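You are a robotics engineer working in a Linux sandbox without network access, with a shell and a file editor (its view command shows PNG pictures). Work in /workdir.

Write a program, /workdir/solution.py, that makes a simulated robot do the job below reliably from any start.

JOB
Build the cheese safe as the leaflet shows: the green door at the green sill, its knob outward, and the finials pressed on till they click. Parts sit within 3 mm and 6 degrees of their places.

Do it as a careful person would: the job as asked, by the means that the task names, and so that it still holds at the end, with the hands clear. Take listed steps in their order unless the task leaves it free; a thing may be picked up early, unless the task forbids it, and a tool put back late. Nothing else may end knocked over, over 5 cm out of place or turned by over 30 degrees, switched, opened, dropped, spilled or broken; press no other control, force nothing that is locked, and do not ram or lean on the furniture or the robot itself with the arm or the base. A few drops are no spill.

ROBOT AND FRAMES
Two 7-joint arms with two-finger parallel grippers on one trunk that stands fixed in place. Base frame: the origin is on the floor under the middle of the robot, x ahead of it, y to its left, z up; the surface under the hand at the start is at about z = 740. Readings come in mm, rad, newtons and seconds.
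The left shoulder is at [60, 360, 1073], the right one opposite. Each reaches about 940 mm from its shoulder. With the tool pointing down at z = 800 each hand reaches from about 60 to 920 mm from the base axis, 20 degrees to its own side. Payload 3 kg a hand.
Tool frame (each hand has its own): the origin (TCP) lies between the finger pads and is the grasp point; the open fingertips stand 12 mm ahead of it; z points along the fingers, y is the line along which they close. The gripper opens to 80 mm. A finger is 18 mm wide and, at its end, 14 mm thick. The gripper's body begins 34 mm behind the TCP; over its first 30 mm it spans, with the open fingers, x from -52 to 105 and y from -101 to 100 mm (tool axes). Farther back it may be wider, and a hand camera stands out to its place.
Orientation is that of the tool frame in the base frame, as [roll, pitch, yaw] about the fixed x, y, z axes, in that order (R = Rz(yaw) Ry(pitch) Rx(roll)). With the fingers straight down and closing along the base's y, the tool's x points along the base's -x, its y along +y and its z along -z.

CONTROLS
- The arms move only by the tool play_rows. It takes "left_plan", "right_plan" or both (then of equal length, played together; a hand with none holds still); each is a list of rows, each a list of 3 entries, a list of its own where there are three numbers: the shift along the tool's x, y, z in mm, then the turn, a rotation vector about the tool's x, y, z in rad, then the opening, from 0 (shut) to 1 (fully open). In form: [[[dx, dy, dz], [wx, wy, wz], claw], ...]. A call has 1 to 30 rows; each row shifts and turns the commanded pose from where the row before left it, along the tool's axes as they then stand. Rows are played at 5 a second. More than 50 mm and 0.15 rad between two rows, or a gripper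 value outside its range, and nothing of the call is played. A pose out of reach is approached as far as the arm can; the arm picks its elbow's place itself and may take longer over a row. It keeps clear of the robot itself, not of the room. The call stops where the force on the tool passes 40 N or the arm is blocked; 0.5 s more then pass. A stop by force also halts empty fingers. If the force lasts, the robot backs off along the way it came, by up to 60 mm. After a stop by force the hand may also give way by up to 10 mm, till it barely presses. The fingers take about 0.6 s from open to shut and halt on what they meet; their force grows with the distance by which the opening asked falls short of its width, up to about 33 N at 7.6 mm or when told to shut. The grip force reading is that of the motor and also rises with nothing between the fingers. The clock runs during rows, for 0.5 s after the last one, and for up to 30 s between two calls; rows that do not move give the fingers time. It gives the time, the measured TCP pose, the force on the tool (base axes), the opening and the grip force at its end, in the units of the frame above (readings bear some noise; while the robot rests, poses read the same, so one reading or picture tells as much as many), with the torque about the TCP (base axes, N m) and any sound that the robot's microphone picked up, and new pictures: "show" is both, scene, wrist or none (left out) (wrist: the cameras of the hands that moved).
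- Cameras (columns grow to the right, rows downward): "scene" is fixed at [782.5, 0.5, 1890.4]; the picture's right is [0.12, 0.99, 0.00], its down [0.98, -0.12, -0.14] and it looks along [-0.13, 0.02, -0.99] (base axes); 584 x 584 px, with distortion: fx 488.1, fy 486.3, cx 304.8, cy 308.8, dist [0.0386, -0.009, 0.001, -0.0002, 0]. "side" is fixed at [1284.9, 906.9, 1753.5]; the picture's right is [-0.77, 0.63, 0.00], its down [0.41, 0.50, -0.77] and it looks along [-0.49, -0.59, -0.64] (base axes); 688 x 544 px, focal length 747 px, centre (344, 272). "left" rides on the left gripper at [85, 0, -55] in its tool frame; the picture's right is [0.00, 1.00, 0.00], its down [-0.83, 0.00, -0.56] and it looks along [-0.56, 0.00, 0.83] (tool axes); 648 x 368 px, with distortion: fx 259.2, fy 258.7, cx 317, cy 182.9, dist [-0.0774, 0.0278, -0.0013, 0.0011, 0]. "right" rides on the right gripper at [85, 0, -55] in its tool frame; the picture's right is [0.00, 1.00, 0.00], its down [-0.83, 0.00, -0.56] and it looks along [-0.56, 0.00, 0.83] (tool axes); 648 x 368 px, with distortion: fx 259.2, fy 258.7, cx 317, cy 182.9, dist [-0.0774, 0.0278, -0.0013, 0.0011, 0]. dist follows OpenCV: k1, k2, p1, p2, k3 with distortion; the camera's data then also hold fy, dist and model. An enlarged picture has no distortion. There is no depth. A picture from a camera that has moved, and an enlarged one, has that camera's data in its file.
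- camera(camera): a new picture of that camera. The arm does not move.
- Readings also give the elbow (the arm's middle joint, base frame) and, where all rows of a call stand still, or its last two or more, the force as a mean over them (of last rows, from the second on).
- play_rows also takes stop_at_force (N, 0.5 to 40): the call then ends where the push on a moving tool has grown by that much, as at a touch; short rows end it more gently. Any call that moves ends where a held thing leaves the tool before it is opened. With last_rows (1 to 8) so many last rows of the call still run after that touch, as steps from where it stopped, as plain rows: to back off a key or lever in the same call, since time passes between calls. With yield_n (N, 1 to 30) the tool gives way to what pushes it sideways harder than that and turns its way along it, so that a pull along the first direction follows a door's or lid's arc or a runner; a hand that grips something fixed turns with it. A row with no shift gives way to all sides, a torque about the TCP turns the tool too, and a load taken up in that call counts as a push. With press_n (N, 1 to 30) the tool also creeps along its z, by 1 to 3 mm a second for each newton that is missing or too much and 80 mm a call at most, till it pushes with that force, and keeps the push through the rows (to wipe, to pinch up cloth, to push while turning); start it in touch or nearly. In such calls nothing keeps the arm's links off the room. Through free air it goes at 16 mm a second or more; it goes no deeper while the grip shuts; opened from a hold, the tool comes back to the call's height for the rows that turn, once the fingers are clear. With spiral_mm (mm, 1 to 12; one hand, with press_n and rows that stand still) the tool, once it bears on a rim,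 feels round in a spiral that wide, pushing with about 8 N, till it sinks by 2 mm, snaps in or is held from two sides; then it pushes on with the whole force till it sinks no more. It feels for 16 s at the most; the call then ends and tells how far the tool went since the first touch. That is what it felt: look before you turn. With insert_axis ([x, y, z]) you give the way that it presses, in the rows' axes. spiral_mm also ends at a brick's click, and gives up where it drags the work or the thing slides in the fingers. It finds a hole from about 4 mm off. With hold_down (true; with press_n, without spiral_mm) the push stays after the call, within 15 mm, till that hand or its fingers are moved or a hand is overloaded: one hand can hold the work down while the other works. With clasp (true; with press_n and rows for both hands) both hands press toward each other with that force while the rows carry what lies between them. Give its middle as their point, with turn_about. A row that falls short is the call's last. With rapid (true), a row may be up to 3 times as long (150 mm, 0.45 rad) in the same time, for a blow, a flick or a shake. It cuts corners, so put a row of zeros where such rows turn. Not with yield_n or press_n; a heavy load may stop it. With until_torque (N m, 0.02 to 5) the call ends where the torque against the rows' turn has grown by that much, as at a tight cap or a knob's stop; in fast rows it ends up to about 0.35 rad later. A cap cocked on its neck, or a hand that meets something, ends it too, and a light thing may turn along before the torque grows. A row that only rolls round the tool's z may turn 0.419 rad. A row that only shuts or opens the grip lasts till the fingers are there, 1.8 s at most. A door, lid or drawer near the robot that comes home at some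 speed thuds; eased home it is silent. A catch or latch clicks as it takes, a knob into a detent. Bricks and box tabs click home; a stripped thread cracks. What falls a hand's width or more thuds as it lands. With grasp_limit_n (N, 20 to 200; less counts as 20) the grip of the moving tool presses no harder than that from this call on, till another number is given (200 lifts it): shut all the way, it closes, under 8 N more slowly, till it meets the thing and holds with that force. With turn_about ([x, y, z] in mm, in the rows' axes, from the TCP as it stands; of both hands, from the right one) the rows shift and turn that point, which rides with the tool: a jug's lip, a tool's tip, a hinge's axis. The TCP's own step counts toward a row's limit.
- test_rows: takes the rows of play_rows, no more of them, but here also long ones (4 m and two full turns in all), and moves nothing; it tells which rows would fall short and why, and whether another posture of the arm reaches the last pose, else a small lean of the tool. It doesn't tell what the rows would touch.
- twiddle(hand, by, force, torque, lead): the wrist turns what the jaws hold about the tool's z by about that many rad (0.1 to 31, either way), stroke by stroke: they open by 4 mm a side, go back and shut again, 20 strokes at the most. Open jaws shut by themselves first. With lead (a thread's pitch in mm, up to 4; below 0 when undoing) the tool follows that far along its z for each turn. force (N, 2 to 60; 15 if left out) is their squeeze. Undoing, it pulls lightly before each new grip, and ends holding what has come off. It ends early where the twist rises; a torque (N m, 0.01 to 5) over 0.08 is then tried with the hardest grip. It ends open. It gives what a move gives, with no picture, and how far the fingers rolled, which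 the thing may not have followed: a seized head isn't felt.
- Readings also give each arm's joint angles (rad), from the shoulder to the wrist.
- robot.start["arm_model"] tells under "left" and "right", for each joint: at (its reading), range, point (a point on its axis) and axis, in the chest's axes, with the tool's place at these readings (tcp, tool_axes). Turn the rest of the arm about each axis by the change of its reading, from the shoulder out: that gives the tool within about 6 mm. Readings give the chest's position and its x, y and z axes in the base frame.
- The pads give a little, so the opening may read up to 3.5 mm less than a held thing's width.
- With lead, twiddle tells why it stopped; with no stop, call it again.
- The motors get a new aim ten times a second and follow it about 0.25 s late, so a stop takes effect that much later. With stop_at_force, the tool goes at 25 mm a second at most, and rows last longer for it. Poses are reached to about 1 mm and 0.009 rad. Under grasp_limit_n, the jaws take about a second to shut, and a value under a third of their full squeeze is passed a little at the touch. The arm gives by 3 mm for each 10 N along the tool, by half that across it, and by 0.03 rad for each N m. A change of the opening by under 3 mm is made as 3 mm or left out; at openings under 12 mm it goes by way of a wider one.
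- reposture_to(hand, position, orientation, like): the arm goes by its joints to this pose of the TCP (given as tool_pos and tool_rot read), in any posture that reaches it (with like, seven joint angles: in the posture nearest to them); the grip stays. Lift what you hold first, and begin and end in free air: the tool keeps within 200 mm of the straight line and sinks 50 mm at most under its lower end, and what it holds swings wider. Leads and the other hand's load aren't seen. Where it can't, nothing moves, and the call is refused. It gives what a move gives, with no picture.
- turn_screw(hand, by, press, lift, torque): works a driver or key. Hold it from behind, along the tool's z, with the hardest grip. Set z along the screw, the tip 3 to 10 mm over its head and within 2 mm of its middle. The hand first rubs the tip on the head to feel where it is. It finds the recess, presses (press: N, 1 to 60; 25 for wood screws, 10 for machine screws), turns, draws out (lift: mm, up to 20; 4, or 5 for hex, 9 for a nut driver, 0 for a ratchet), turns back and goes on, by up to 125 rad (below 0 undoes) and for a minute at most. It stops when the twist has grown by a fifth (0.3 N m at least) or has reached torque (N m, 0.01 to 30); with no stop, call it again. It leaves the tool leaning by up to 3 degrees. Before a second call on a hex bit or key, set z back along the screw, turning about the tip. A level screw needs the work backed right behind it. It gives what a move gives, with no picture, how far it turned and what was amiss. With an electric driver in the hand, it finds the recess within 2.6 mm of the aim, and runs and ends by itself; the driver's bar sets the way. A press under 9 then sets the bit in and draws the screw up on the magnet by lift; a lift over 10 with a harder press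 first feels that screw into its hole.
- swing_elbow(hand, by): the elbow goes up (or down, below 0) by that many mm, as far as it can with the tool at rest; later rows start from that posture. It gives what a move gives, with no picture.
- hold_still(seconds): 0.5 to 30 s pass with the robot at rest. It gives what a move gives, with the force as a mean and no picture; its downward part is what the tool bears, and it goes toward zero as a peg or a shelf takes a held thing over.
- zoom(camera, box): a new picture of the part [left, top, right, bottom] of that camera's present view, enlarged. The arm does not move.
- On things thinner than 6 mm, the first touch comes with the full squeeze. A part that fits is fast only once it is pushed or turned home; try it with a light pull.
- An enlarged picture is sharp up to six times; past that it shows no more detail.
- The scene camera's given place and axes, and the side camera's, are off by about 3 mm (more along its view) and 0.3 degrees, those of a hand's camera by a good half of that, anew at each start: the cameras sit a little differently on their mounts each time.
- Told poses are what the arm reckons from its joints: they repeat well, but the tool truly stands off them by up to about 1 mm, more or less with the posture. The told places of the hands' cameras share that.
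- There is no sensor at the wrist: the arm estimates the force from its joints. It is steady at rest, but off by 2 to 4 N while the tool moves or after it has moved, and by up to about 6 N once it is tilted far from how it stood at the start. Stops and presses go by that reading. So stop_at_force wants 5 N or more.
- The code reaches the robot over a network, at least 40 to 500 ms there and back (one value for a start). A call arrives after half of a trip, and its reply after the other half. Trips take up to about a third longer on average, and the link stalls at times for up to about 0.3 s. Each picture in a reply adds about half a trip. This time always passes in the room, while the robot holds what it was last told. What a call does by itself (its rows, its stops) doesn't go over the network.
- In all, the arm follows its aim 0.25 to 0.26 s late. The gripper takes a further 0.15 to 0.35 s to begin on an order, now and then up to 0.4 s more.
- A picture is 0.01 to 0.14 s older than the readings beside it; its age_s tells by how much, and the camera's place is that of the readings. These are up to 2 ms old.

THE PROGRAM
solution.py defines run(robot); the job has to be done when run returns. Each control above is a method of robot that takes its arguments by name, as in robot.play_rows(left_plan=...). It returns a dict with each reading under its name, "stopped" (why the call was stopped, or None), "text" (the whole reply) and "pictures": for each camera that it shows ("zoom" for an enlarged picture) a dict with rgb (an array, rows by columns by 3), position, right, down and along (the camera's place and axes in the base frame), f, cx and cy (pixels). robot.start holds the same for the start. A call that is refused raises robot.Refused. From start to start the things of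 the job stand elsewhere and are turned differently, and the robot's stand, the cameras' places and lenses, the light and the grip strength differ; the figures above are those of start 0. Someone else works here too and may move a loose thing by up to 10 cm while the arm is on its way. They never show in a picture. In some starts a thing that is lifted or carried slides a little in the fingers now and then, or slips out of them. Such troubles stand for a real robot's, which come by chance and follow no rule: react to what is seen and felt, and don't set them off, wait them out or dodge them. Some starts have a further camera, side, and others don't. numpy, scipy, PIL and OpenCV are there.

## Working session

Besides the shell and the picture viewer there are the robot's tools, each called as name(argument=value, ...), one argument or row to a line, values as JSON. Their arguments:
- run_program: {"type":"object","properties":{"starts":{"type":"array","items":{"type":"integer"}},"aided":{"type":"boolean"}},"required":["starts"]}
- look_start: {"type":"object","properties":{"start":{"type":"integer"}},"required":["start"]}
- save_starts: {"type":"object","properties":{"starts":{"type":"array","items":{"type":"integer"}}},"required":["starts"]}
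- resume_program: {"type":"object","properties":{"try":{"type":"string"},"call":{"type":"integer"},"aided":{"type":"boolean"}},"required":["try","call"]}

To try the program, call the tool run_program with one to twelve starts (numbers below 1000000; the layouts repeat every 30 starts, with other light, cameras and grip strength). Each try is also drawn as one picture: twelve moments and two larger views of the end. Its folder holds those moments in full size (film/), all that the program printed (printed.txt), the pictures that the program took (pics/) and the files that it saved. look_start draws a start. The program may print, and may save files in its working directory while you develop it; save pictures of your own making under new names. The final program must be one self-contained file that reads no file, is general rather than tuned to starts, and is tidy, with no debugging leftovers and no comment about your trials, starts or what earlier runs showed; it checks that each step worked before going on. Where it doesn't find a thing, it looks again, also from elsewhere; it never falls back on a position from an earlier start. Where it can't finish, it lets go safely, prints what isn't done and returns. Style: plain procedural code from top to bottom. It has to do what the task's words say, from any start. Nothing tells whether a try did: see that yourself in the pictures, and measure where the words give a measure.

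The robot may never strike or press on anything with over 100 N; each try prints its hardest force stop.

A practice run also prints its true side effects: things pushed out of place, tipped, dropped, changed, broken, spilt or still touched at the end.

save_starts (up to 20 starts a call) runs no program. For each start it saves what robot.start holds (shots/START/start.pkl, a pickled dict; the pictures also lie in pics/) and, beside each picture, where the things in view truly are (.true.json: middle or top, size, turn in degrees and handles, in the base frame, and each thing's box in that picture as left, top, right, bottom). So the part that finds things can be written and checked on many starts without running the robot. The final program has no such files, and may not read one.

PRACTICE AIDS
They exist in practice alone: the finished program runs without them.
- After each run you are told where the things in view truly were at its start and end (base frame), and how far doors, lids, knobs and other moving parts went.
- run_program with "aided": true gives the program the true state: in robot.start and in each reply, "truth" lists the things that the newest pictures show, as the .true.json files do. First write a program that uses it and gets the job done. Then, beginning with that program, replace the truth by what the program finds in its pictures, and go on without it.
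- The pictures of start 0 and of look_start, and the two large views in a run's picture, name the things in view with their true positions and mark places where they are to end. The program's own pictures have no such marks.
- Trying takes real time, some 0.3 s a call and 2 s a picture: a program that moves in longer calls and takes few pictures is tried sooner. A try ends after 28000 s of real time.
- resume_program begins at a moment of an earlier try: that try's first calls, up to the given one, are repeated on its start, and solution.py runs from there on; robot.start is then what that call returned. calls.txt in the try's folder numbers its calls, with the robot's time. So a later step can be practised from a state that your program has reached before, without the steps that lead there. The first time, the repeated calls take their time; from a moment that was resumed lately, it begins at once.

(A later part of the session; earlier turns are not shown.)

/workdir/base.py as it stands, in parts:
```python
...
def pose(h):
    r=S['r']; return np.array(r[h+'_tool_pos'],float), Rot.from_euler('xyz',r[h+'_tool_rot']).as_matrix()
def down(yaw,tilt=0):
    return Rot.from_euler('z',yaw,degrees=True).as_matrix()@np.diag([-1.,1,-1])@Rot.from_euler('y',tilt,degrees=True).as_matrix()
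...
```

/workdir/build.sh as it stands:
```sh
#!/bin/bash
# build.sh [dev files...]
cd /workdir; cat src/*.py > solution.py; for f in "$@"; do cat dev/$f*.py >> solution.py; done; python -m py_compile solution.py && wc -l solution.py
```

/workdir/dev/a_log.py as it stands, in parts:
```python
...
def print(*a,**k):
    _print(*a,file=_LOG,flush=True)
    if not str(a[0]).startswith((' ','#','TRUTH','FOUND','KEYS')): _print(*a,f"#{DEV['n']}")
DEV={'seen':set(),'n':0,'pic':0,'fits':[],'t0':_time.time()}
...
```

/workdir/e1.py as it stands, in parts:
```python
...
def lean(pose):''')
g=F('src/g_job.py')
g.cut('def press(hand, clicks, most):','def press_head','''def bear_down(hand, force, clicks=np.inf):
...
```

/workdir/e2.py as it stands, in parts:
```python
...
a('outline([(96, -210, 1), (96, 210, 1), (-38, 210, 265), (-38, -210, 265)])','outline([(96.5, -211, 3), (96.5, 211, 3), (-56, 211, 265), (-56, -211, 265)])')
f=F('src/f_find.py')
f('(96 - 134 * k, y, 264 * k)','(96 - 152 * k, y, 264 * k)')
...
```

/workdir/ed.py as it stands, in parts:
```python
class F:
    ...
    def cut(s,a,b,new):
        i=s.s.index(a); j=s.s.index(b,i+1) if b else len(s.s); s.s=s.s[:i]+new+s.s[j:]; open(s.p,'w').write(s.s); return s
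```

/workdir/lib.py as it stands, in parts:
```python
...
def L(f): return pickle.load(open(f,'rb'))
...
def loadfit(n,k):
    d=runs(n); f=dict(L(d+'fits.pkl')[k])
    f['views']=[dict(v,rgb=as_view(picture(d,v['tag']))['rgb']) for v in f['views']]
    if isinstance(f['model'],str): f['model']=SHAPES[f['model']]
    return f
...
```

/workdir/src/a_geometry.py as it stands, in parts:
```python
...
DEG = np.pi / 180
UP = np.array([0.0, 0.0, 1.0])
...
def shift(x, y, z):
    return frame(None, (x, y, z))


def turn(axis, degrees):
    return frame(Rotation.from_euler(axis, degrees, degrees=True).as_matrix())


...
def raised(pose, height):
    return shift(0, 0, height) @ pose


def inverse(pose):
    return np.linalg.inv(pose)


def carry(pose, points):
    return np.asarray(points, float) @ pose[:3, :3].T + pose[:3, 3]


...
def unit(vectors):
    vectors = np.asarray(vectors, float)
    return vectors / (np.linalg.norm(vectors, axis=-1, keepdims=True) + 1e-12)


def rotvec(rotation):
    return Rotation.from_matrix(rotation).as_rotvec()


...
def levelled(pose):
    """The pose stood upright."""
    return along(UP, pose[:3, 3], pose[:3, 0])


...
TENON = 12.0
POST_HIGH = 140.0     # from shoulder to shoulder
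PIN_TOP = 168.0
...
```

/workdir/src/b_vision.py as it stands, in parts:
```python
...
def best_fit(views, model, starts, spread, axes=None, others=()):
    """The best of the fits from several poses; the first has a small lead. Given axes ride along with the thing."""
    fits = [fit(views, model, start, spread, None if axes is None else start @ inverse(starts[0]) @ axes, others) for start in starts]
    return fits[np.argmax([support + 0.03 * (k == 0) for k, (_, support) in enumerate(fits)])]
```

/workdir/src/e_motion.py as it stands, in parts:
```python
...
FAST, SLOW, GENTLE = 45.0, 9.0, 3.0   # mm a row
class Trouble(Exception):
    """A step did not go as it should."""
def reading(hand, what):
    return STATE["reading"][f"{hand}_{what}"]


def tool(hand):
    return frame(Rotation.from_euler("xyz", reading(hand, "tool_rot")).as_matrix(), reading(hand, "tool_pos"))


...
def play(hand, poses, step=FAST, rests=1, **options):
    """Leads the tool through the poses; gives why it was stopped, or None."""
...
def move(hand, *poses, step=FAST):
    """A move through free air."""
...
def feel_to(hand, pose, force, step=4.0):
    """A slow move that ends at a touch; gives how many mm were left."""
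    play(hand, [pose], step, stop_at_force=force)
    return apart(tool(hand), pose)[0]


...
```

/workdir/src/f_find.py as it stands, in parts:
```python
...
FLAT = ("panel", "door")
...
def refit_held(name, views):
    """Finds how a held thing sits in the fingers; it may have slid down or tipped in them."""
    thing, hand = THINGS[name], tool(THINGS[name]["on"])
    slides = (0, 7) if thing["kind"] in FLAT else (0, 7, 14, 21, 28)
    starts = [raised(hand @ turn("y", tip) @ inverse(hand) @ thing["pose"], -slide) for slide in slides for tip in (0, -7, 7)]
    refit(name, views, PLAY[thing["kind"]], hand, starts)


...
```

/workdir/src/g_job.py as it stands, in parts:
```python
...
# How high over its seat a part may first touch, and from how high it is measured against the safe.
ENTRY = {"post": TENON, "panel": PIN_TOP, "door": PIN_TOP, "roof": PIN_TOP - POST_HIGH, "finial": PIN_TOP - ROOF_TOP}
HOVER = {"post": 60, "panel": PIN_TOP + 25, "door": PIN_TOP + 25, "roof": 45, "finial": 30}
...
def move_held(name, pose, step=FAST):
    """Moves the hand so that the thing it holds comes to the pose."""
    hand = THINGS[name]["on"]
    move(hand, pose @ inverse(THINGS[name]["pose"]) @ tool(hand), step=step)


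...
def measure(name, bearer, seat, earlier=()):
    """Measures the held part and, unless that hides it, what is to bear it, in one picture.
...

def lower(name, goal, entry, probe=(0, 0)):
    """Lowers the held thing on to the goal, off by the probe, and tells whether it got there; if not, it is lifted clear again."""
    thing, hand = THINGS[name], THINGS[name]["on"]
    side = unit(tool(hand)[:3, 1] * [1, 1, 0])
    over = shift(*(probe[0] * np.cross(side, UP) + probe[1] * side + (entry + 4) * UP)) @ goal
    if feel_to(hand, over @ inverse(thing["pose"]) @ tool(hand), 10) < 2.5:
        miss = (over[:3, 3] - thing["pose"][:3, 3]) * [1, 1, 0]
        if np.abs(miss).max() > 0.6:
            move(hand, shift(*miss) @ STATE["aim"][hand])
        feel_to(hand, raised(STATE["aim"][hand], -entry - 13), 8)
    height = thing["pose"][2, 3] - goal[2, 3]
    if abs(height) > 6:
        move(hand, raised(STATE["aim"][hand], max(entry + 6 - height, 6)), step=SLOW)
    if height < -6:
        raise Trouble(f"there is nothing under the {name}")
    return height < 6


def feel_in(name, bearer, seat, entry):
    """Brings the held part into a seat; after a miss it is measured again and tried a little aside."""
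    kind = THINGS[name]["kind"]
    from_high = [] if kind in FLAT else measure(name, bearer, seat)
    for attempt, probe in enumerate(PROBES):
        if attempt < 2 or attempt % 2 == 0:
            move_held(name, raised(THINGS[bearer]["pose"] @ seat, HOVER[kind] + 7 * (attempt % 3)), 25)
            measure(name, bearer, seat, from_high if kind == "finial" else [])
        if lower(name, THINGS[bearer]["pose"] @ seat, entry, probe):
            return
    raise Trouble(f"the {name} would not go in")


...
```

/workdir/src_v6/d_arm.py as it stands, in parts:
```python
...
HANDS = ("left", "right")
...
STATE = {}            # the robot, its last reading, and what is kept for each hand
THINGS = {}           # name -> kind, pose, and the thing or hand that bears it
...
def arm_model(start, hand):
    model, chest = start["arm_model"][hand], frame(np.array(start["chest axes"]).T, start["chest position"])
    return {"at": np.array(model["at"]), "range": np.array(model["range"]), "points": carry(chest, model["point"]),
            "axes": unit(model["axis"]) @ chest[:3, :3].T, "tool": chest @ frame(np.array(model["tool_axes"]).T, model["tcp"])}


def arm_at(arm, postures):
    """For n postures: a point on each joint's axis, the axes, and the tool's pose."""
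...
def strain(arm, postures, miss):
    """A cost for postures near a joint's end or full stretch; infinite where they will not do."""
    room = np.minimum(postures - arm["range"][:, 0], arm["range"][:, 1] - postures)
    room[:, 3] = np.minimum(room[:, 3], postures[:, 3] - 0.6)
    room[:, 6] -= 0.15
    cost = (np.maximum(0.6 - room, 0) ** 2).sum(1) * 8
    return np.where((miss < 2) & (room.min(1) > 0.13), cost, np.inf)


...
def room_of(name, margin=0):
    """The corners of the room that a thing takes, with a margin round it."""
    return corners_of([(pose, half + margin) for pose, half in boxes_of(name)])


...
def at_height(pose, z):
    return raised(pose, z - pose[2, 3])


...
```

```bash
cd /workdir && cp -r src src_v7 && cat > e3.py <<'E'
from ed import F
d=F('src/d_arm.py')
d('''    """A cost for postures near a joint's end or full stretch; infinite where they will not do."""
''','''    """A cost for postures near a joint's end or full stretch, or with the elbow behind the stand; infinite where they will not do."""
''')
d('''    cost = (np.maximum(0.6 - room, 0) ** 2).sum(1) * 8
    return np.where((miss < 2) & (room.min(1) > 0.13), cost, np.inf)''','''    behind = -arm_at(arm, postures)[0][:, 3, 0]
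    cost = (np.maximum(0.6 - room, 0) ** 2).sum(1) * 8 + np.maximum(behind, 0) / 25
    return np.where((miss < 2) & (room.min(1) > 0.13) & (behind < 50), cost, np.inf)''')
g=F('src/g_job.py')
g.cut('def lower(name, goal','def feel_in(','''def trim(name, pose):
    """Brings the held thing exactly over the pose. Friction leaves the arm a little off, but alike each time it comes down."""
    thing, hand = THINGS[name], THINGS[name]["on"]
    for _ in range(3):
        change = at_height(levelled(pose), 0) @ inverse(at_height(levelled(thing["pose"]), 0))
        if np.abs(carry(change, room_of(name)) - room_of(name)).max() < 0.4:
            return
        aim = change @ STATE["aim"][hand]
        move(hand, raised(aim, 6), aim, step=GENTLE)


def catches(hand):
    """Goes down a little and tells whether a corner of the held panel has caught. That bends the wrist, as the force is too small to feel."""
    before = tool(hand)
    for depth in (8, 4, 4):
        stopped = play(hand, [raised(STATE["aim"][hand], -depth)], 2, stop_at_force=8)
        if stopped or abs(rotvec(before[:3, :3].T @ tool(hand)[:3, :3])[1]) > 0.008:
            return True
    return False


def lower(name, goal, entry, probe=(0, 0)):
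    """Lowers the held thing on to the goal, off by the probe, and tells whether it got there; if not, it is lifted clear again."""
    thing, hand = THINGS[name], THINGS[name]["on"]
    side = unit(tool(hand)[:3, 1] * [1, 1, 0])
    first, second = (side, np.cross(side, UP)) if thing["kind"] in FLAT else (np.cross(side, UP), side)
    over = shift(*(probe[0] * first + probe[1] * second + (entry + 4) * UP)) @ goal
    if feel_to(hand, over @ inverse(thing["pose"]) @ tool(hand), 10) < 2.5:
        trim(name, over)
        if thing["kind"] not in FLAT or not catches(hand):
            feel_to(hand, raised(STATE["aim"][hand], goal[2, 3] - thing["pose"][2, 3] - 9), 8)
    height = thing["pose"][2, 3] - goal[2, 3]
    if abs(height) > 6:
        move(hand, raised(STATE["aim"][hand], max(entry + 10 - height, 6)), step=SLOW)
    if height < -6:
        raise Trouble(f"there is nothing under the {name}")
    return height < 6


''')
g('''ENTRY = {"post": TENON, "panel": PIN_TOP, "door": PIN_TOP,''','''ENTRY = {"post": TENON, "panel": POST_HIGH, "door": POST_HIGH,''')
g('''        if attempt < 2 or attempt % 2 == 0:''','''        if attempt < 2 or attempt % 2 == 0 or kind in FLAT:''')
f=F('src/f_find.py')
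f('''    slides = (0, 7) if thing["kind"] in FLAT else (0, 7, 14, 21, 28)
    starts = [raised(hand @ turn("y", tip) @ inverse(hand) @ thing["pose"], -slide) for slide in slides for tip in (0, -7, 7)]''','''    slides, tips = ((0, 7), (0, -7, 7, -14, 14, -21, 21)) if thing["kind"] in FLAT else ((0, 7, 14, 21, 28), (0, -7, 7))
    starts = [raised(hand @ turn("y", tip) @ inverse(hand) @ thing["pose"], -slide) for slide in slides for tip in tips]''')
E
python e3.py; cat > t54.py <<'E'
from lib import *
s=L('shots/0/start.pkl')
for h in HANDS:
    arm=arm_model(s,h); print(arm_at(arm,np.array([s[h+'_joint angles']]))[0][0,3].round(),s[h+'_elbow'])
    for q,e in (([-0.302, -0.96, 0.223, 2.642, 0.557, 1.318, -1.239],[-138.1, 279.0, 1319.7]),):
        if h=='left': print(arm_at(arm,np.array([q]))[0][0,3].round(),e)
for run,ks in (('033_start20',(33,36,39,60)),('033_start16',(80,83,86))):
    for k in ks:
        f=loadfit(run,k); A=f['axes']; P0=f['pose']
        starts=[raised(A@turn('y',t)@inverse(A)@P0,-s) for s in (0,7) for t in (0,-7,7,-14,14,-21,21)]
        t0=time.time(); P,s=best_fit(f['views'],f['model'],starts,f['spread'],A,f['others']); D=inverse(A)@P@inverse(P0)@A
        print(run,k,round(s,2),D[:3,3].round(1),(rotvec(D[:3,:3])/DEG).round(1),round(time.time()-t0,1))
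E
python t54.py; grep -n "panelH\|doorH" runs/033_start20/log.txt runs/033_start16/log.txt | cut -c1-150
```

```text
[  29.  353. 1398.] [28.7, 352.8, 1397.9]
[-138.  279. 1320.] [-138.1, 279.0, 1319.7]
[ 112. -335. 1394.] [112.4, -335.1, 1393.9]
033_start20 33 0.45 [ 0.4 -0.5  0.4] [ 0.1 -0.   0.1] 1.2
033_start20 36 0.47 [-0.9 -1.2  0.1] [ -0.  -13.3  -0.2] 1.2
033_start20 39 0.51 [-8.4  0.6 -6.1] [  0.  -19.   -0.3] 1.2
033_start20 60 0.61 [-11.7  -1.1  -7. ] [ -0.4 -17.9   0.5] 1.0
033_start16 80 0.54 [ 0.8 -0.1  0.8] [-0.2  0.2 -0.1] 0.9
033_start16 83 0.56 [-2.2  0.3 -1.3] [  0.3 -17.3   0.2] 1.0
033_start16 86 0.29 [ 2.2 -0.2 -3.5] [-0.3 -1.4 -0.3] 0.9
runs/033_start20/log.txt:79:    fit33 panelH [36, 37] s0.45 d[0.4, -0.5, 0.4] r[0.1, -0.0, 0.1] -> [615.3, 107.2, 955.8] y-92.0 l0.1
runs/033_start20/log.txt:86:    fit36 panelH [38, 39] s0.28 d[8.6, -1.2, 3.6] r[-0.1, -0.4, 0.2] -> [607.1, 106.9, 960.4] y-91.7 l0.6
runs/033_start20/log.txt:92:    fit39 panelH [40, 41] s0.34 d[4.7, 0.2, 3.6] r[0.2, -0.6, -0.3] -> [611.0, 106.6, 967.2] y-91.4 l0.6
runs/033_start20/log.txt:98:    fit42 panelH [42, 43] s0.33 d[1.1, 0.2, -3.4] r[0.2, -0.6, -0.3] -> [612.8, 106.3, 966.6] y-91.1 l0.4
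runs/033_start20/log.txt:104:    fit45 panelH [44, 45] s0.30 d[-0.4, -0.2, 0.3] r[0.1, -0.3, -0.1] -> [615.4, 106.8, 956.7] y-91.4 l0.2
runs/033_start20/log.txt:109:    fit48 panelH [46, 47] s0.32 d[-1.5, -0.0, 1.1] r[-0.2, 1.7, -0.2] -> [612.6, 107.3, 969.3] y-91.3 l1.6
runs/033_start20/log.txt:114:    fit51 panelH [48, 49] s0.31 d[1.5, 0.0, -3.0] r[0.1, -0.8, 0.0] -> [614.6, 106.8, 966.8] y-91.4 l0.3
runs/033_start20/log.txt:120:    fit54 panelH [50, 51] s0.31 d[-2.8, 0.5, 2.3] r[-0.1, -0.9, 0.0] -> [619.2, 106.3, 955.0] y-91.5 l0.9
runs/033_start20/log.txt:126:    fit57 panelH [52, 53] s0.32 d[-0.4, -0.1, -0.1] r[0.0, -0.4, 0.0] -> [615.2, 106.5, 970.2] y-91.3 l0.2
runs/033_start20/log.txt:132:    fit60 panelH [54, 55] s0.35 d[3.9, -0.7, 5.2] r[-0.2, 6.8, -0.3] -> [656.1, -302.8, 939.1] y0.4 l7.0
runs/033_start16/log.txt:143:    fit68 panelH [93, 94] s0.52 d[-1.0, 0.3, 0.9] r[-0.2, -0.0, -0.1] -> [643.6, 11.0, 956.8] y-89.4 l0.1
runs/033_start16/log.txt:151:    fit74 panelH [98, 99] s0.53 d[-0.6, 0.3, 0.3] r[-0.3, 0.1, -0.1] -> [643.8, -145.5, 955.4] y-88.7 l0.3
runs/033_start16/log.txt:161:    fit80 panelH [103, 104] s0.54 d[0.8, -0.1, 0.8] r[-0.2, 0.2, -0.1] -> [562.2, -69.0, 957.5] y1.2 l0.3
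runs/033_start16/log.txt:172:    fit83 panelH [105, 106] s0.30 d[-5.2, 0.9, -1.6] r[-0.4, 10.7, 0.0] -> [561.1, -87.4, 963.0] y1.1 l10.7
runs/033_start16/log.txt:183:    fit86 panelH [107, 108] s0.29 d[2.2, -0.2, -3.5] r[-0.3, -1.4, -0.3] -> [562.6, -68.7, 973.6] y1.1 l1.4
runs/033_start16/log.txt:199:    fit89 panelH [109, 110] s0.27 d[3.2, 0.5, 1.6] r[0.2, 3.0, 0.0] -> [560.6, -76.9, 960.4] y0.7 l3.0
runs/033_start16/log.txt:207:    fit92 panelH [111, 112] s0.24 d[-0.2, -0.1, 0.4] r[0.0, 0.7, -0.5] -> [565.3, -385.0, 944.6] y0.7 l0.5
```

```bash
cd /workdir && cat > dev/p_probe.py <<'E'
_feel_in=feel_in
def feel_in(name,bearer,seat,entry):
    kind=THINGS[name]['kind']; thing=THINGS[name]; hand=thing['on']
    if kind in FLAT and bearer=='floor':
        for k,off in enumerate((1,-1,1.6,-1.6,2.2,-2.2,3,-3)):
            move_held(name, raised(THINGS[bearer]["pose"] @ seat, HOVER[kind]), 25)
            was=inverse(tool(hand))@thing['pose']
            measure(name,bearer,seat)
            piv=rotvec((inverse(tool(hand))@thing['pose']@inverse(was))[:3,:3])[1]/DEG
            goal=THINGS[bearer]["pose"] @ seat
            side = unit(tool(hand)[:3, 1] * [1, 1, 0])
            over = shift(*(off*side + (entry + 4) * UP)) @ goal
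            left=feel_to(hand, over @ inverse(thing["pose"]) @ tool(hand), 10)
            def lat(): return np.round(carry(inverse(over)@thing['pose'],[(0,-73,0),(0,73,0)])[:,0]*np.sign(side@over[:3,0]),1).tolist()
            l0=lat(); n0=DEV['n']
            trim(name,over); l1=lat(); n1=DEV['n']
            before=tool(hand); t0=np.array(reading(hand,'torque'))@before[:3,:3]; out=[]
            for depth in (8,4):
                st=play(hand, [raised(STATE["aim"][hand], -depth)], 2, stop_at_force=8)
                b=rotvec(before[:3, :3].T @ tool(hand)[:3, :3])
                out.append(f"b{b[1]*1000:.0f} T{(np.array(reading(hand,'torque'))@before[:3,:3]-t0)[1]:.2f} {lat()}{' STOP' if st else ''}")
                if st or abs(b[1])>0.008: break
            print(f"    PROBE {name} piv{piv:.1f} | off{off} left{left:.1f} {l0}>{l1} n{n1-n0} | "+' ; '.join(out))
            move(hand, raised(STATE["aim"][hand], 22), step=SLOW)
    _feel_in(name,bearer,seat,entry)
E
cat > dev/l_lower.py <<'E'
_lower=lower
def lower(name,goal,entry,probe=(0,0)):
    DEV['info']=''
    r=_lower(name,goal,entry,probe)
    print(f"    LOWER {name} {probe} {r} {DEV['info']}")
    return r
_trim=trim
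def trim(name,pose):
    e=lambda: np.abs(carry(at_height(levelled(pose), 0) @ inverse(at_height(levelled(THINGS[name]["pose"]), 0)), room_of(name)) - room_of(name)).max()
    a,n=e(),DEV['n']; _trim(name,pose); DEV['info']=f"trim {a:.1f}>{e():.1f} n{DEV['n']-n}"
_catches=catches
def catches(hand):
    before=tool(hand); r=_catches(hand); DEV['info']+=f" catch {r} b{rotvec(before[:3, :3].T @ tool(hand)[:3, :3])[1]*1000:.0f} dz{tool(hand)[2,3]-before[2,3]:.0f}"
    return r
E
./build.sh a c l p
```

```text
2126 solution.py
```

run_program(
  starts=[16,20,9,23],
  aided=true,
)

```text
start 16: the program ran to its end; ended at 1474 s after 753 calls; force stops 1, the hardest at 40 N; side effects: none; picture: runs/034_start16/film.png
truly, at the start (base frame, mm): cheese safe floor middle [705.0, -62.0, 752.0], turned 98.0 degrees; grooved post middle [775.0, -245.0, 844.0], turned 90.0 degrees; grooved post middle [705.0, -245.0, 844.0], turned 180.0 degrees; grooved post middle [635.0, -245.0, 844.0], turned 90.0 degrees; grooved post middle [565.0, -245.0, 844.0], turned 0.0 degrees; gauze door middle [781.0, -385.0, 821.0], turned 90.0 degrees; gauze panel middle [705.0, -385.0, 821.0], turned 90.0 degrees; gauze panel middle [635.0, -385.0, 821.0], turned 90.0 degrees; gauze panel middle [565.0, -385.0, 821.0], turned 90.0 degrees; cheese safe roof middle [640.0, 205.0, 789.0], turned 90.0 degrees; wooden finial middle [788.0, 115.0, 768.0], turned 90.0 degrees; wooden finial middle [788.0, 175.0, 768.0], turned 90.0 degrees; wooden finial middle [788.0, 235.0, 768.0], turned 90.0 degrees; wooden finial middle [789.0, 311.0, 764.0], turned -11.0 degrees; roof board middle [670.0, 205.0, 751.0], turned 90.0 degrees; leaflet middle [405.0, 226.0, 873.0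], turned 89.0 degrees
truly, at the end (base frame, mm): cheese safe floor middle [639.0, -72.0, 752.0], turned 91.0 degrees; grooved post middle [558.0, 6.0, 842.0], turned -88.0 degrees; grooved post middle [721.0, -150.0, 842.0], turned 92.0 degrees; grooved post middle [717.0, 10.0, 842.0], turned -179.0 degrees; grooved post middle [561.0, -154.0, 842.0], turned 1.0 degrees; gauze door middle [781.0, -385.0, 821.0], turned 90.0 degrees; gauze panel middle [560.0, -74.0, 833.0], turned 91.0 degrees; gauze panel middle [642.0, -152.0, 833.0], turned -178.0 degrees; gauze panel middle [557.0, -412.0, 830.0], turned 89.0 degrees; cheese safe roof middle [640.0, 205.0, 789.0], turned 90.0 degrees; wooden finial middle [788.0, 115.0, 768.0], turned 90.0 degrees; wooden finial middle [788.0, 175.0, 768.0], turned 90.0 degrees; wooden finial middle [788.0, 235.0, 768.0], turned 90.0 degrees; wooden finial middle [789.0, 311.0, 764.0], turned -11.0 degrees; checked napkin middle [452.0, -484.0, 765.0], its own corners [[430.0, -482.0, 752.0], [431.0, -369.0, 744.0], [450.0, -597.0, 772.0], [417.0, -545.0, 740.0]], 19% lying open; copper jam pan middle [470.0, -960.0, 905.0], turned 90.0 degrees
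SLID post #61 s0.75 d[6.0, -0.3, 19.8] r[-0.1, 0.2, -0.1] #61
Taking stock again: the post 4 slipped out of the fingers #80
Taking stock again: the panel 1 is not where it was #208
SLID panel #214 s0.26 d[-2.1, -0.5, -2.4] r[0.6, 9.8, -0.2] #214
Taking stock again: the panel 1 is not where it was #214
Taking stock again: the panel 1 is not where it was #258
Taking stock again: the panel 1 was not found #299
SLID panel #409 s0.47 d[0.3, 0.2, 0.4] r[0.1, 4.4, 0.1] #409
SLID panel #512 s0.57 d[-0.4, 0.1, -0.3] r[0.0, 7.3, -0.1] #512
Taking stock again: the panel 1 is not where it was #547
Taking stock again: the panel 1 is not where it was #581
Taking stock again: the panel 1 was not found #620
Taking stock again: the panel 1 is not where it was #669
Taking stock again: the panel 1 was not found #710
Taking stock again: there is no way to take the next part #734
Taking stock again: there is no way to take the next part #752
Not in place: panel 1, door, roof, finial 1, finial 2, finial 3, finial 4 #753
calls 753 sim 1474.0 real 1494 #753

start 20: the program ran to its end; ended at 1311 s after 750 calls; force stops 1, the hardest at 40 N; side effects: none; picture: runs/034_start20/film.png
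truly, at the start (base frame, mm): cheese safe floor middle [696.0, 31.0, 752.0], turned 11.0 degrees; grooved post middle [725.0, -145.0, 844.0], turned 90.0 degrees; grooved post middle [655.0, -145.0, 844.0], turned 180.0 degrees; grooved post middle [585.0, -145.0, 844.0], turned 90.0 degrees; grooved post middle [515.0, -145.0, 844.0], turned 0.0 degrees; gauze door middle [731.0, -285.0, 821.0], turned 90.0 degrees; gauze panel middle [655.0, -285.0, 821.0], turned 90.0 degrees; gauze panel middle [585.0, -285.0, 821.0], turned 90.0 degrees; gauze panel middle [515.0, -285.0, 821.0], turned 90.0 degrees; cheese safe roof middle [595.0, 303.0, 789.0], turned 93.0 degrees; wooden finial middle [747.0, 221.0, 768.0], turned 93.0 degrees; wooden finial middle [744.0, 300.0, 764.0], turned 24.0 degrees; wooden finial middle [741.0, 341.0, 768.0], turned 93.0 degrees; wooden finial middle [738.0, 401.0, 768.0], turned 93.0 degrees; roof board middle [625.0, 305.0, 751.0], turned 93.0 degrees; panel board middle [620.0, -245.0, 754.0], turned 90.0 degrees
truly, at the end (base frame, mm): cheese safe floor middle [624.0, 36.0, 752.0], turned 6.0 degrees; grooved post middle [712.0, -35.0, 842.0], turned 96.0 degrees; grooved post middle [536.0, 108.0, 842.0], turned -83.0 degrees; grooved post middle [552.0, -52.0, 842.0], turned 5.0 degrees; grooved post middle [695.0, 124.0, 842.0], turned -174.0 degrees; gauze door middle [633.0, -49.0, 833.0], turned 6.0 degrees; gauze panel middle [545.0, 28.0, 833.0], turned 96.0 degrees; gauze panel middle [615.0, 116.0, 833.0], turned 6.0 degrees; gauze panel middle [703.0, 45.0, 833.0], turned 96.0 degrees; cheese safe roof middle [624.0, 36.0, 932.0], turned 96.0 degrees; wooden finial middle [695.0, 124.0, 933.0], turned 99.0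 degrees; wooden finial middle [712.0, -35.0, 933.0], turned 116.0 degrees; wooden finial middle [536.0, 108.0, 933.0], turned 100.0 degrees; wooden finial middle [552.0, -52.0, 933.0], turned 99.0 degrees; copper jam pan middle [420.0, -860.0, 905.0], turned 90.0 degrees; leaflet middle [352.0, 357.0, 873.0], turned 89.0 degrees
The cheese safe is built. #750
calls 750 sim 1310.6 real 1711 #750

start 9: the program ran to its end; ended at 1362 s after 721 calls; force stops 0; side effects: none; picture: runs/034_start9/film.png
truly, at the start (base frame, mm): cheese safe floor middle [629.0, -66.0, 752.0], turned -179.0 degrees; grooved post middle [775.0, -245.0, 844.0], turned 90.0 degrees; grooved post middle [705.0, -245.0, 844.0], turned 180.0 degrees; grooved post middle [635.0, -245.0, 844.0], turned 90.0 degrees; grooved post middle [565.0, -245.0, 844.0], turned 0.0 degrees; gauze door middle [781.0, -385.0, 821.0], turned 90.0 degrees; gauze panel middle [705.0, -385.0, 821.0], turned 90.0 degrees; gauze panel middle [635.0, -385.0, 821.0], turned 90.0 degrees; gauze panel middle [565.0, -385.0, 821.0], turned 90.0 degrees; cheese safe roof middle [640.0, 205.0, 789.0], turned 90.0 degrees; wooden finial middle [788.0, 115.0, 768.0], turned 90.0 degrees; wooden finial middle [788.0, 175.0, 768.0], turned 90.0 degrees; wooden finial middle [800.0, 218.0, 764.0], turned -99.0 degrees; wooden finial middle [788.0, 295.0, 768.0], turned 90.0 degrees; checked napkin middle [452.0, -484.0, 765.0], its own corners [[430.0, -482.0, 752.0], [431.0, -369.0, 744.0], [450.0, -597.0, 772.0], [417.0, -545.0, 740.0]], 19% lying open; leaflet middle [402.0, 265.0, 873.0], turned 90.0 degrees
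truly, at the end (base frame, mm): cheese safe floor middle [629.0, -66.0, 752.0], turned -179.0 degrees; grooved post middle [547.0, 12.0, 842.0], turned -89.0 degrees; grooved post middle [711.0, -144.0, 842.0], turned 91.0 degrees; grooved post middle [708.0, 16.0, 842.0], turned -179.0 degrees; grooved post middle [551.0, -148.0, 842.0], turned 1.0 degrees; gauze door middle [626.0, 20.0, 833.0], turned -178.0 degrees; gauze panel middle [630.0, -146.0, 833.0], turned 1.0 degrees; gauze panel middle [549.0, -68.0, 833.0], turned 91.0 degrees; gauze panel middle [710.0, -64.0, 833.0], turned 91.0 degrees; cheese safe roof middle [630.0, -66.0, 932.0], turned 91.0 degrees; wooden finial middle [551.0, -148.0, 933.0], turned 152.0 degrees; wooden finial middle [708.0, 16.0, 933.0], turned 92.0 degrees; wooden finial middle [711.0, -144.0, 933.0], turned 115.0 degrees; wooden finial middle [547.0, 12.0, 933.0], turned 92.0 degrees; checked napkin middle [452.0, -484.0, 765.0], its own corners [[430.0, -482.0, 752.0], [431.0, -369.0, 744.0], [450.0, -597.0, 772.0], [417.0, -545.0, 740.0]], 19% lying open; copper jam pan middle [470.0, -960.0, 905.0], turned 90.0 degrees
SLID panel #169 s0.50 d[-0.1, 0.3, -0.3] r[0.0, 4.8, -0.0] #169
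The cheese safe is built. #721
calls 721 sim 1362.2 real 1745 #721

start 23: the program ran to its end; ended at 1408 s after 782 calls; force stops 0; side effects: none; picture: runs/034_start23/film.png
truly, at the start (base frame, mm): cheese safe floor middle [730.0, 93.0, 752.0], turned -82.0 degrees; grooved post middle [775.0, -95.0, 844.0], turned 90.0 degrees; grooved post middle [705.0, -95.0, 844.0], turned 180.0 degrees; grooved post middle [635.0, -95.0, 844.0], turned 90.0 degrees; grooved post middle [565.0, -95.0, 844.0], turned 0.0 degrees; gauze door middle [781.0, -235.0, 821.0], turned 90.0 degrees; gauze panel middle [705.0, -235.0, 821.0], turned 90.0 degrees; gauze panel middle [635.0, -235.0, 821.0], turned 90.0 degrees; gauze panel middle [565.0, -235.0, 821.0], turned 90.0 degrees; cheese safe roof middle [640.0, 355.0, 789.0], turned 90.0 degrees; wooden finial middle [788.0, 265.0, 768.0], turned 90.0 degrees; wooden finial middle [776.0, 330.0, 764.0], turned 65.0 degrees; wooden finial middle [788.0, 385.0, 768.0], turned 90.0 degrees; wooden finial middle [781.0, 467.0, 764.0], turned -11.0 degrees; leaflet middle [393.0, 429.0, 873.0], turned 90.0 degrees; blue t-shirt middle [398.0, 54.0, 772.0], its own corners (two of the hem, then the upper outer ends) [[319.0, 50.0, 741.0], [391.0, 58.0, 741.0], [447.0, -44.0, 741.0], [343.0, 131.0, 741.0]], the middle of its top edge [482.0, 32.0, 745.0], 20% lying open
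truly, at the end (base frame, mm): cheese safe floor middle [660.0, 78.0, 752.0], turned -87.0 degrees; grooved post middle [744.0, 2.0, 842.0], turned 93.0 degrees; grooved post middle [576.0, 154.0, 842.0], turned -87.0 degrees; grooved post middle [736.0, 162.0, 842.0], turned -177.0 degrees; grooved post middle [585.0, -6.0, 842.0], turned 3.0 degrees; gauze door middle [575.0, 73.0, 833.0], turned -87.0 degrees; gauze panel middle [657.0, 158.0, 833.0], turned 3.0 degrees; gauze panel middle [665.0, -2.0, 833.0], turned 3.0 degrees; gauze panel middle [741.0, 82.0, 833.0], turned 93.0 degrees; cheese safe roof middle [661.0, 78.0, 932.0], turned 93.0 degrees; wooden finial middle [744.0, 2.0, 933.0], turned 93.0 degrees; wooden finial middle [585.0, -6.0, 933.0], turned -162.0 degrees; wooden finial middle [736.0, 162.0, 933.0], turned 92.0 degrees; wooden finial middle [576.0, 154.0, 933.0], turned 109.0 degrees; copper jam pan middle [470.0, -810.0, 905.0], turned 90.0 degrees; leaflet middle [393.0, 429.0, 873.0], turned 90.0 degrees
The cheese safe is built. #782
calls 782 sim 1408.3 real 1817 #782
```

```bash
cd /workdir && grep -h "PROBE" runs/034_start9/log.txt runs/034_start23/log.txt | cut -c11-150; grep -h "LOWER" runs/034_start9/log.txt runs/034_start23/log.txt | cut -c11-100
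```

```text
panel 3 piv0.2 | off1 left0.5 [0.5, 0.7]>[-0.0, 0.2] n2 | b0 T0.07 [-0.4, -0.2] ; b0 T-0.13 [-0.1, 0.1]
panel 3 piv-0.1 | off-1 left1.1 [0.8, 0.9]>[-0.5, -0.4] n3 | b-14 T-0.27 [-0.3, -0.4]
panel 3 piv-0.6 | off1.6 left0.5 [-0.0, 0.0]>[-0.0, 0.0] n0 | b3 T0.23 [0.1, 0.2] ; b3 T0.33 [0.4, 0.4]
panel 3 piv4.8 | off-1.6 left0.7 [0.1, -0.0]>[0.1, -0.0] n0 | b4 T0.12 [0.0, 0.1] ; b4 T0.18 [0.2, 0.3]
panel 3 piv3.1 | off2.2 left1.2 [0.9, 0.4]>[0.4, 1.0] n3 | b1 T0.12 [0.5, 1.1] ; b1 T-0.02 [0.8, 1.5] STOP
panel 3 piv0.4 | off-2.2 left0.7 [-0.6, -0.1]>[-0.3, 0.2] n3 | b-1 T-0.15 [-0.1, 0.4] STOP
panel 3 piv-0.0 | off3 left1.0 [-1.1, -0.5]>[-0.5, 0.1] n3 | b-2 T-0.24 [0.0, 0.6] ; b-4 T-0.07 [0.3, 0.9]
panel 3 piv-0.0 | off-3 left1.1 [0.9, 1.6]>[0.2, -0.5] n3 | b-1 T0.20 [0.6, -0.0] ; b-3 T0.19 [0.9, 0.4]
panel 2 piv1.2 | off1 left0.6 [-0.3, -0.6]>[-0.0, -0.3] n2 | b0 T-0.21 [0.3, 0.0] ; b0 T-0.32 [0.3, 0.0]
panel 2 piv-0.4 | off-1 left0.6 [-0.8, -1.1]>[-0.1, -0.4] n2 | b0 T-0.08 [1.0, 0.7] ; b0 T-0.19 [0.7, 0.4]
panel 2 piv-0.2 | off1.6 left0.9 [0.4, -0.6]>[-0.5, -0.2] n3 | b0 T0.17 [-0.8, -0.5] ; b0 T-0.02 [-0.8, -0.5]
panel 2 piv0.1 | off-1.6 left1.3 [0.8, 0.3]>[-0.4, 0.3] n3 | b5 T0.25 [-0.8, -0.2] STOP
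panel 2 piv0.1 | off2.2 left1.0 [-0.4, 0.1]>[-0.8, -0.4] n3 | b0 T0.04 [-0.7, -0.3] ; b0 T-0.06 [-0.8, -0.3]
panel 2 piv0.1 | off-2.2 left1.0 [1.0, 1.4]>[-0.2, 0.2] n2 | b0 T0.03 [-1.7, -1.3] ; b0 T-0.08 [-2.0, -1.6] STOP
panel 2 piv0.1 | off3 left1.0 [-1.3, -0.9]>[0.6, 0.9] n3 | b-2 T-0.05 [-0.4, -0.1] STOP
panel 2 piv-0.1 | off-3 left1.4 [1.5, 1.8]>[0.3, 0.6] n3 | b0 T0.14 [-1.0, -0.7] ; b-2 T0.11 [-1.9, -1.6] STOP
panel 1 piv0.2 | off1 left0.8 [-1.0, -0.3]>[0.2, -0.4] n2 | b-0 T0.13 [-0.1, -0.7] ; b-2 T0.07 [-0.0, -0.6]
panel 1 piv-0.1 | off-1 left0.3 [-0.4, -0.8]>[-0.1, 0.3] n3 | b0 T0.02 [0.2, 0.7] ; b0 T0.11 [0.5, 1.0]
panel 1 piv0.1 | off1.6 left0.5 [0.2, 0.5]>[0.1, 0.4] n1 | b-10 T-0.14 [-0.4, -0.1]
panel 1 piv-0.3 | off-1.6 left1.0 [0.0, -0.7]>[0.5, -0.3] n3 | b-0 T0.15 [-0.6, -1.4] ; b-0 T0.07 [-1.4, -2.2]
panel 1 piv0.2 | off2.2 left0.5 [0.3, 0.6]>[-1.1, -0.8] n3 | b-7 T-0.23 [-1.1, -0.8] ; b-11 T-0.19 [-0.6, -0.3]
panel 1 piv-1.9 | off-2.2 left1.1 [-1.1, -1.7]>[0.1, -0.3] n2 | b4 T0.19 [-0.6, -1.0] ; b0 T0.16 [-1.5, -1.9]
panel 1 piv-0.1 | off3 left0.8 [0.1, 0.2]>[-0.3, -0.1] n3 | b-4 T-0.28 [-0.3, -0.3] ; b-3 T-0.21 [-1.1, -1.3]
panel 1 piv-0.0 | off-3 left1.4 [-0.6, -0.7]>[-0.1, -0.2] n1 | b-2 T0.27 [-0.4, -0.7] ; b-2 T0.25 [-0.9, -1.2]
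door piv-0.2 | off1 left0.6 [0.3, -0.3]>[0.3, -0.3] n0 | b-0 T-0.23 [0.5, -0.1] ; b0 T-0.08 [0.6, 0.0]
door piv0.3 | off-1 left0.2 [0.5, 0.1]>[-0.2, -0.5] n3 | b-2 T-0.05 [0.0, -0.4] STOP
door piv-0.1 | off1.6 left1.1 [1.1, 0.7]>[0.4, 0.1] n3 | b11 T0.25 [0.0, -0.3]
door piv0.3 | off-1.6 left1.3 [0.5, 0.2]>[0.2, -0.1] n1 | b-3 T-0.11 [-0.4, -0.8] ; b1 T-0.12 [-1.0, -1.3]
door piv-0.3 | off2.2 left0.7 [0.0, -0.4]>[-0.6, 0.3] n3 | b-7 T-0.29 [-0.7, 0.2] ; b-8 T-0.29 [-0.6, 0.3]
door piv-3.9 | off-2.2 left0.8 [0.4, 0.1]>[0.4, 0.1] n0 | b5 T0.02 [-0.3, -0.5] ; b14 T0.18 [-0.7, -0.9]
door piv1.2 | off3 left0.7 [-0.3, -0.7]>[0.2, -0.4] n2 | b4 T0.13 [-0.2, -0.8] ; b4 T0.07 [-0.9, -1.5]
door piv0.2 | off-3 left1.0 [1.2, 0.6]>[0.0, 0.8] n3 | b2 T0.13 [-0.8, -0.0] ; b2 T0.02 [-1.2, -0.4]
panel 3 piv0.4 | off1 left1.5 [-0.7, -1.4]>[-0.3, 0.2] n2 | b-12 T-0.23 [0.1, 0.7]
panel 3 piv-0.8 | off-1 left0.3 [0.1, 0.1]>[0.1, 0.1] n0 | b0 T0.02 [0.1, -0.0] ; b0 T-0.01 [0.1, -0.0]
panel 3 piv0.0 | off1.6 left0.8 [0.6, 0.3]>[0.1, -0.2] n2 | b-2 T-0.01 [-0.2, -0.5] ; b-2 T-0.09 [0.3, 0.0]
panel 3 piv-0.1 | off-1.6 left1.1 [1.2, 0.9]>[-0.1, -0.4] n2 | b0 T0.20 [-0.3, -0.5] ; b0 T0.17 [0.1, -0.2]
panel 3 piv-0.1 | off2.2 left0.4 [0.3, -0.0]>[0.0, -0.3] n3 | b0 T0.19 [0.6, 0.3] ; b0 T-0.18 [1.0, 0.8]
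panel 3 piv-0.0 | off-2.2 left0.4 [-0.3, -0.5]>[0.1, -0.1] n3 | b2 T-0.08 [-0.1, -0.3] ; b0 T0.05 [0.2, -0.0]
panel 3 piv0.0 | off3 left0.7 [-0.7, -0.9]>[0.3, 0.2] n1 | b-0 T-0.14 [0.8, 0.6] ; b-0 T0.23 [1.5, 1.4]
panel 3 piv-0.0 | off-3 left1.2 [0.5, 1.7]>[-0.1, -0.3] n1 | b-0 T-0.17 [-0.2, -0.3] ; b-0 T0.51 [0.3, 0.2]
panel 1 piv0.1 | off1 left0.8 [0.7, 1.9]>[0.1, -0.0] n2 | b0 T0.05 [0.2, 0.1] ; b-2 T0.16 [0.1, -0.0]
panel 1 piv-0.0 | off-1 left1.3 [-0.7, -0.4]>[-0.3, 0.0] n2 | b-14 T-0.27 [0.5, 0.8]
panel 1 piv-0.1 | off1.6 left0.8 [-0.5, -0.8]>[-0.3, 0.6] n3 | b8 T0.15 [0.2, 1.2] ; b12 T0.35 [0.6, 1.6]
panel 1 piv0.4 | off-1.6 left1.1 [0.7, 0.7]>[-0.2, -0.2] n1 | b-2 T0.09 [-0.1, -0.1] ; b-2 T0.12 [0.4, 0.4]
panel 1 piv-0.1 | off2.2 left1.0 [0.2, -0.4]>[0.1, 0.7] n3 | b-2 T-0.14 [0.8, 1.4] ; b-2 T-0.04 [1.3, 2.0]
panel 1 piv-0.1 | off-2.2 left1.1 [1.0, 0.3]>[-0.5, -1.2] n3 | b-1 T-0.05 [0.3, -0.5] ; b-1 T0.01 [0.9, 0.2]
panel 1 piv0.1 | off3 left0.3 [0.4, 0.1]>[0.4, 0.1] n0 | b-2 T0.05 [0.7, 0.4] ; b-2 T0.11 [1.1, 0.8]
panel 1 piv0.0 | off-3 left0.5 [-0.3, 0.8]>[0.3, 0.1] n1 | b-1 T-0.09 [0.3, 0.1] ; b-1 T-0.05 [1.1, 0.8]
panel 2 piv-0.3 | off1 left0.4 [0.6, -0.0]>[-0.1, 0.5] n3 | b0 T-0.08 [-0.2, 0.4] ; b0 T-0.01 [0.0, 0.7]
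panel 2 piv0.0 | off-1 left1.2 [0.5, -0.4]>[-0.1, 0.3] n2 | b0 T0.09 [-0.3, 0.1] ; b0 T0.14 [-0.3, 0.1]
panel 2 piv0.0 | off1.6 left0.5 [-0.2, 0.2]>[-0.2, 0.2] n0 | b-2 T-0.08 [-0.0, 0.4] ; b-4 T0.13 [0.2, 0.6]
panel 2 piv0.3 | off-1.6 left1.4 [1.7, 0.7]>[0.1, 0.4] n3 | b0 T-0.01 [-0.1, 0.2] ; b0 T0.06 [-0.0, 0.3]
panel 2 piv-0.1 | off2.2 left1.2 [1.5, 0.4]>[-0.3, -0.1] n2 | b-2 T0.12 [0.1, 0.1] ; b-2 T0.07 [0.2, 0.2]
panel 2 piv0.1 | off-2.2 left1.3 [0.5, 0.6]>[-0.1, 0.0] n1 | b2 T-0.21 [0.1, 0.2] ; b2 T-0.09 [0.1, 0.2]
panel 2 piv-0.0 | off3 left1.8 [-1.3, -1.1]>[0.1, 0.3] n3 | b-5 T0.05 [0.5, 0.7] STOP
panel 2 piv0.0 | off-3 left1.3 [0.5, 0.5]>[0.1, 0.2] n2 | b0 T0.22 [0.3, 0.4] ; b-2 T0.18 [1.1, 1.1]
door piv-1.3 | off1 left1.2 [-0.0, -0.6]>[-0.1, 0.6] n3 | b-12 T-0.39 [-1.1, -0.5]
door piv0.2 | off-1 left1.0 [0.5, -0.9]>[-0.2, -0.2] n1 | b-7 T0.09 [-2.1, -1.2] ; b-9 T0.17 [-3.1, -2.1] STOP
door piv0.3 | off1.6 left1.0 [0.0, 0.2]>[0.1, 0.2] n1 | b0 T-0.04 [0.4, 0.5] ; b0 T-0.07 [-0.2, -0.1]
door piv0.0 | off-1.6 left0.2 [-0.5, -0.3]>[0.2, 0.4] n2 | b-2 T0.02 [-0.3, -0.4] ; b-2 T0.03 [-0.9, -0.7]
door piv0.1 | off2.2 left0.3 [0.9, 0.2]>[-0.4, 0.1] n3 | b0 T0.18 [-0.5, -0.0] ; b0 T0.00 [0.3, 0.8]
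door piv0.0 | off-2.2 left0.8 [0.6, -0.4]>[-0.5, -0.3] n3 | b2 T0.20 [-1.0, -0.8] ; b0 T0.17 [-1.1, -1.0]
door piv0.4 | off3 left0.4 [0.5, -0.5]>[-0.3, -0.0] n1 | b0 T-0.18 [-0.5, -0.2] ; b0 T-0.19 [-0.4, -0.1]
door piv-0.2 | off-3 left0.4 [0.8, -0.1]>[-0.3, -0.1] n2 | b1 T-0.02 [-0.0, 0.0] ; b-1 T-0.00 [-0.8, -0.9]
post 4 (0, 0) False trim 0.5>0.2 n1
post 4 (0, 0) False trim 0.2>0.2 n0
post 4 (1.5, 0) True trim 0.6>0.1 n2
post 2 (0, 0) True trim 1.1>0.1 n1
post 3 (0, 0) True trim 0.7>0.6 n3
post 1 (0, 0) True trim 0.9>0.4 n2
panel 3 (0, 0) True trim 0.3>0.3 n0 catch False b0 dz-16
panel 2 (0, 0) True trim 0.8>0.2 n1 catch False b0 dz-16
panel 1 (0, 0) True trim 0.8>0.4 n3 catch False b0 dz-16
door (0, 0) True trim 0.8>0.2 n1 catch False b0 dz-16
roof (0, 0) True trim 1.8>1.3 n3
finial 2 (0, 0) True trim 0.4>0.2 n1
finial 3 (0, 0) True trim 0.3>0.3 n0
finial 4 (0, 0) True trim 0.2>0.2 n0
finial 1 (0, 0) True trim 0.5>0.3 n2
finial 1 (0, 0) True trim 0.7>0.8 n3
post 4 (0, 0) True trim 1.3>0.4 n1
post 2 (0, 0) True trim 1.2>0.2 n2
post 3 (0, 0) True trim 1.3>0.5 n3
post 1 (0, 0) True trim 0.9>0.3 n1
panel 3 (0, 0) False trim 0.3>0.3 n0 catch True b-9 dz-6
panel 3 (0, 0) True trim 0.6>0.8 n3 catch False b0 dz-17
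panel 1 (0, 0) False trim 0.5>0.3 n2 catch True b-12 dz-5
panel 1 (0, 0) True trim 1.9>0.4 n3 catch False b0 dz-16
panel 2 (0, 0) True trim 0.5>0.1 n3 catch False b3 dz-16
door (0, 0) False trim 1.2>0.4 n2 catch False b-3 dz-6
door (0, 0) False trim 0.9>0.7 n3 catch False b-7 dz-6
door (1.5, 0) True trim 1.5>0.2 n1 catch False b2 dz-16
roof (0, 0) True trim 1.0>0.6 n3
finial 3 (0, 0) True trim 0.2>0.2 n0
finial 4 (0, 0) True trim 0.2>0.2 n0
finial 1 (0, 0) True trim 0.1>0.1 n0
finial 1 (0, 0) True trim 0.1>0.1 n0
finial 2 (0, 0) True trim 0.7>0.6 n3
finial 2 (0, 0) True trim 0.5>0.4 n3
```

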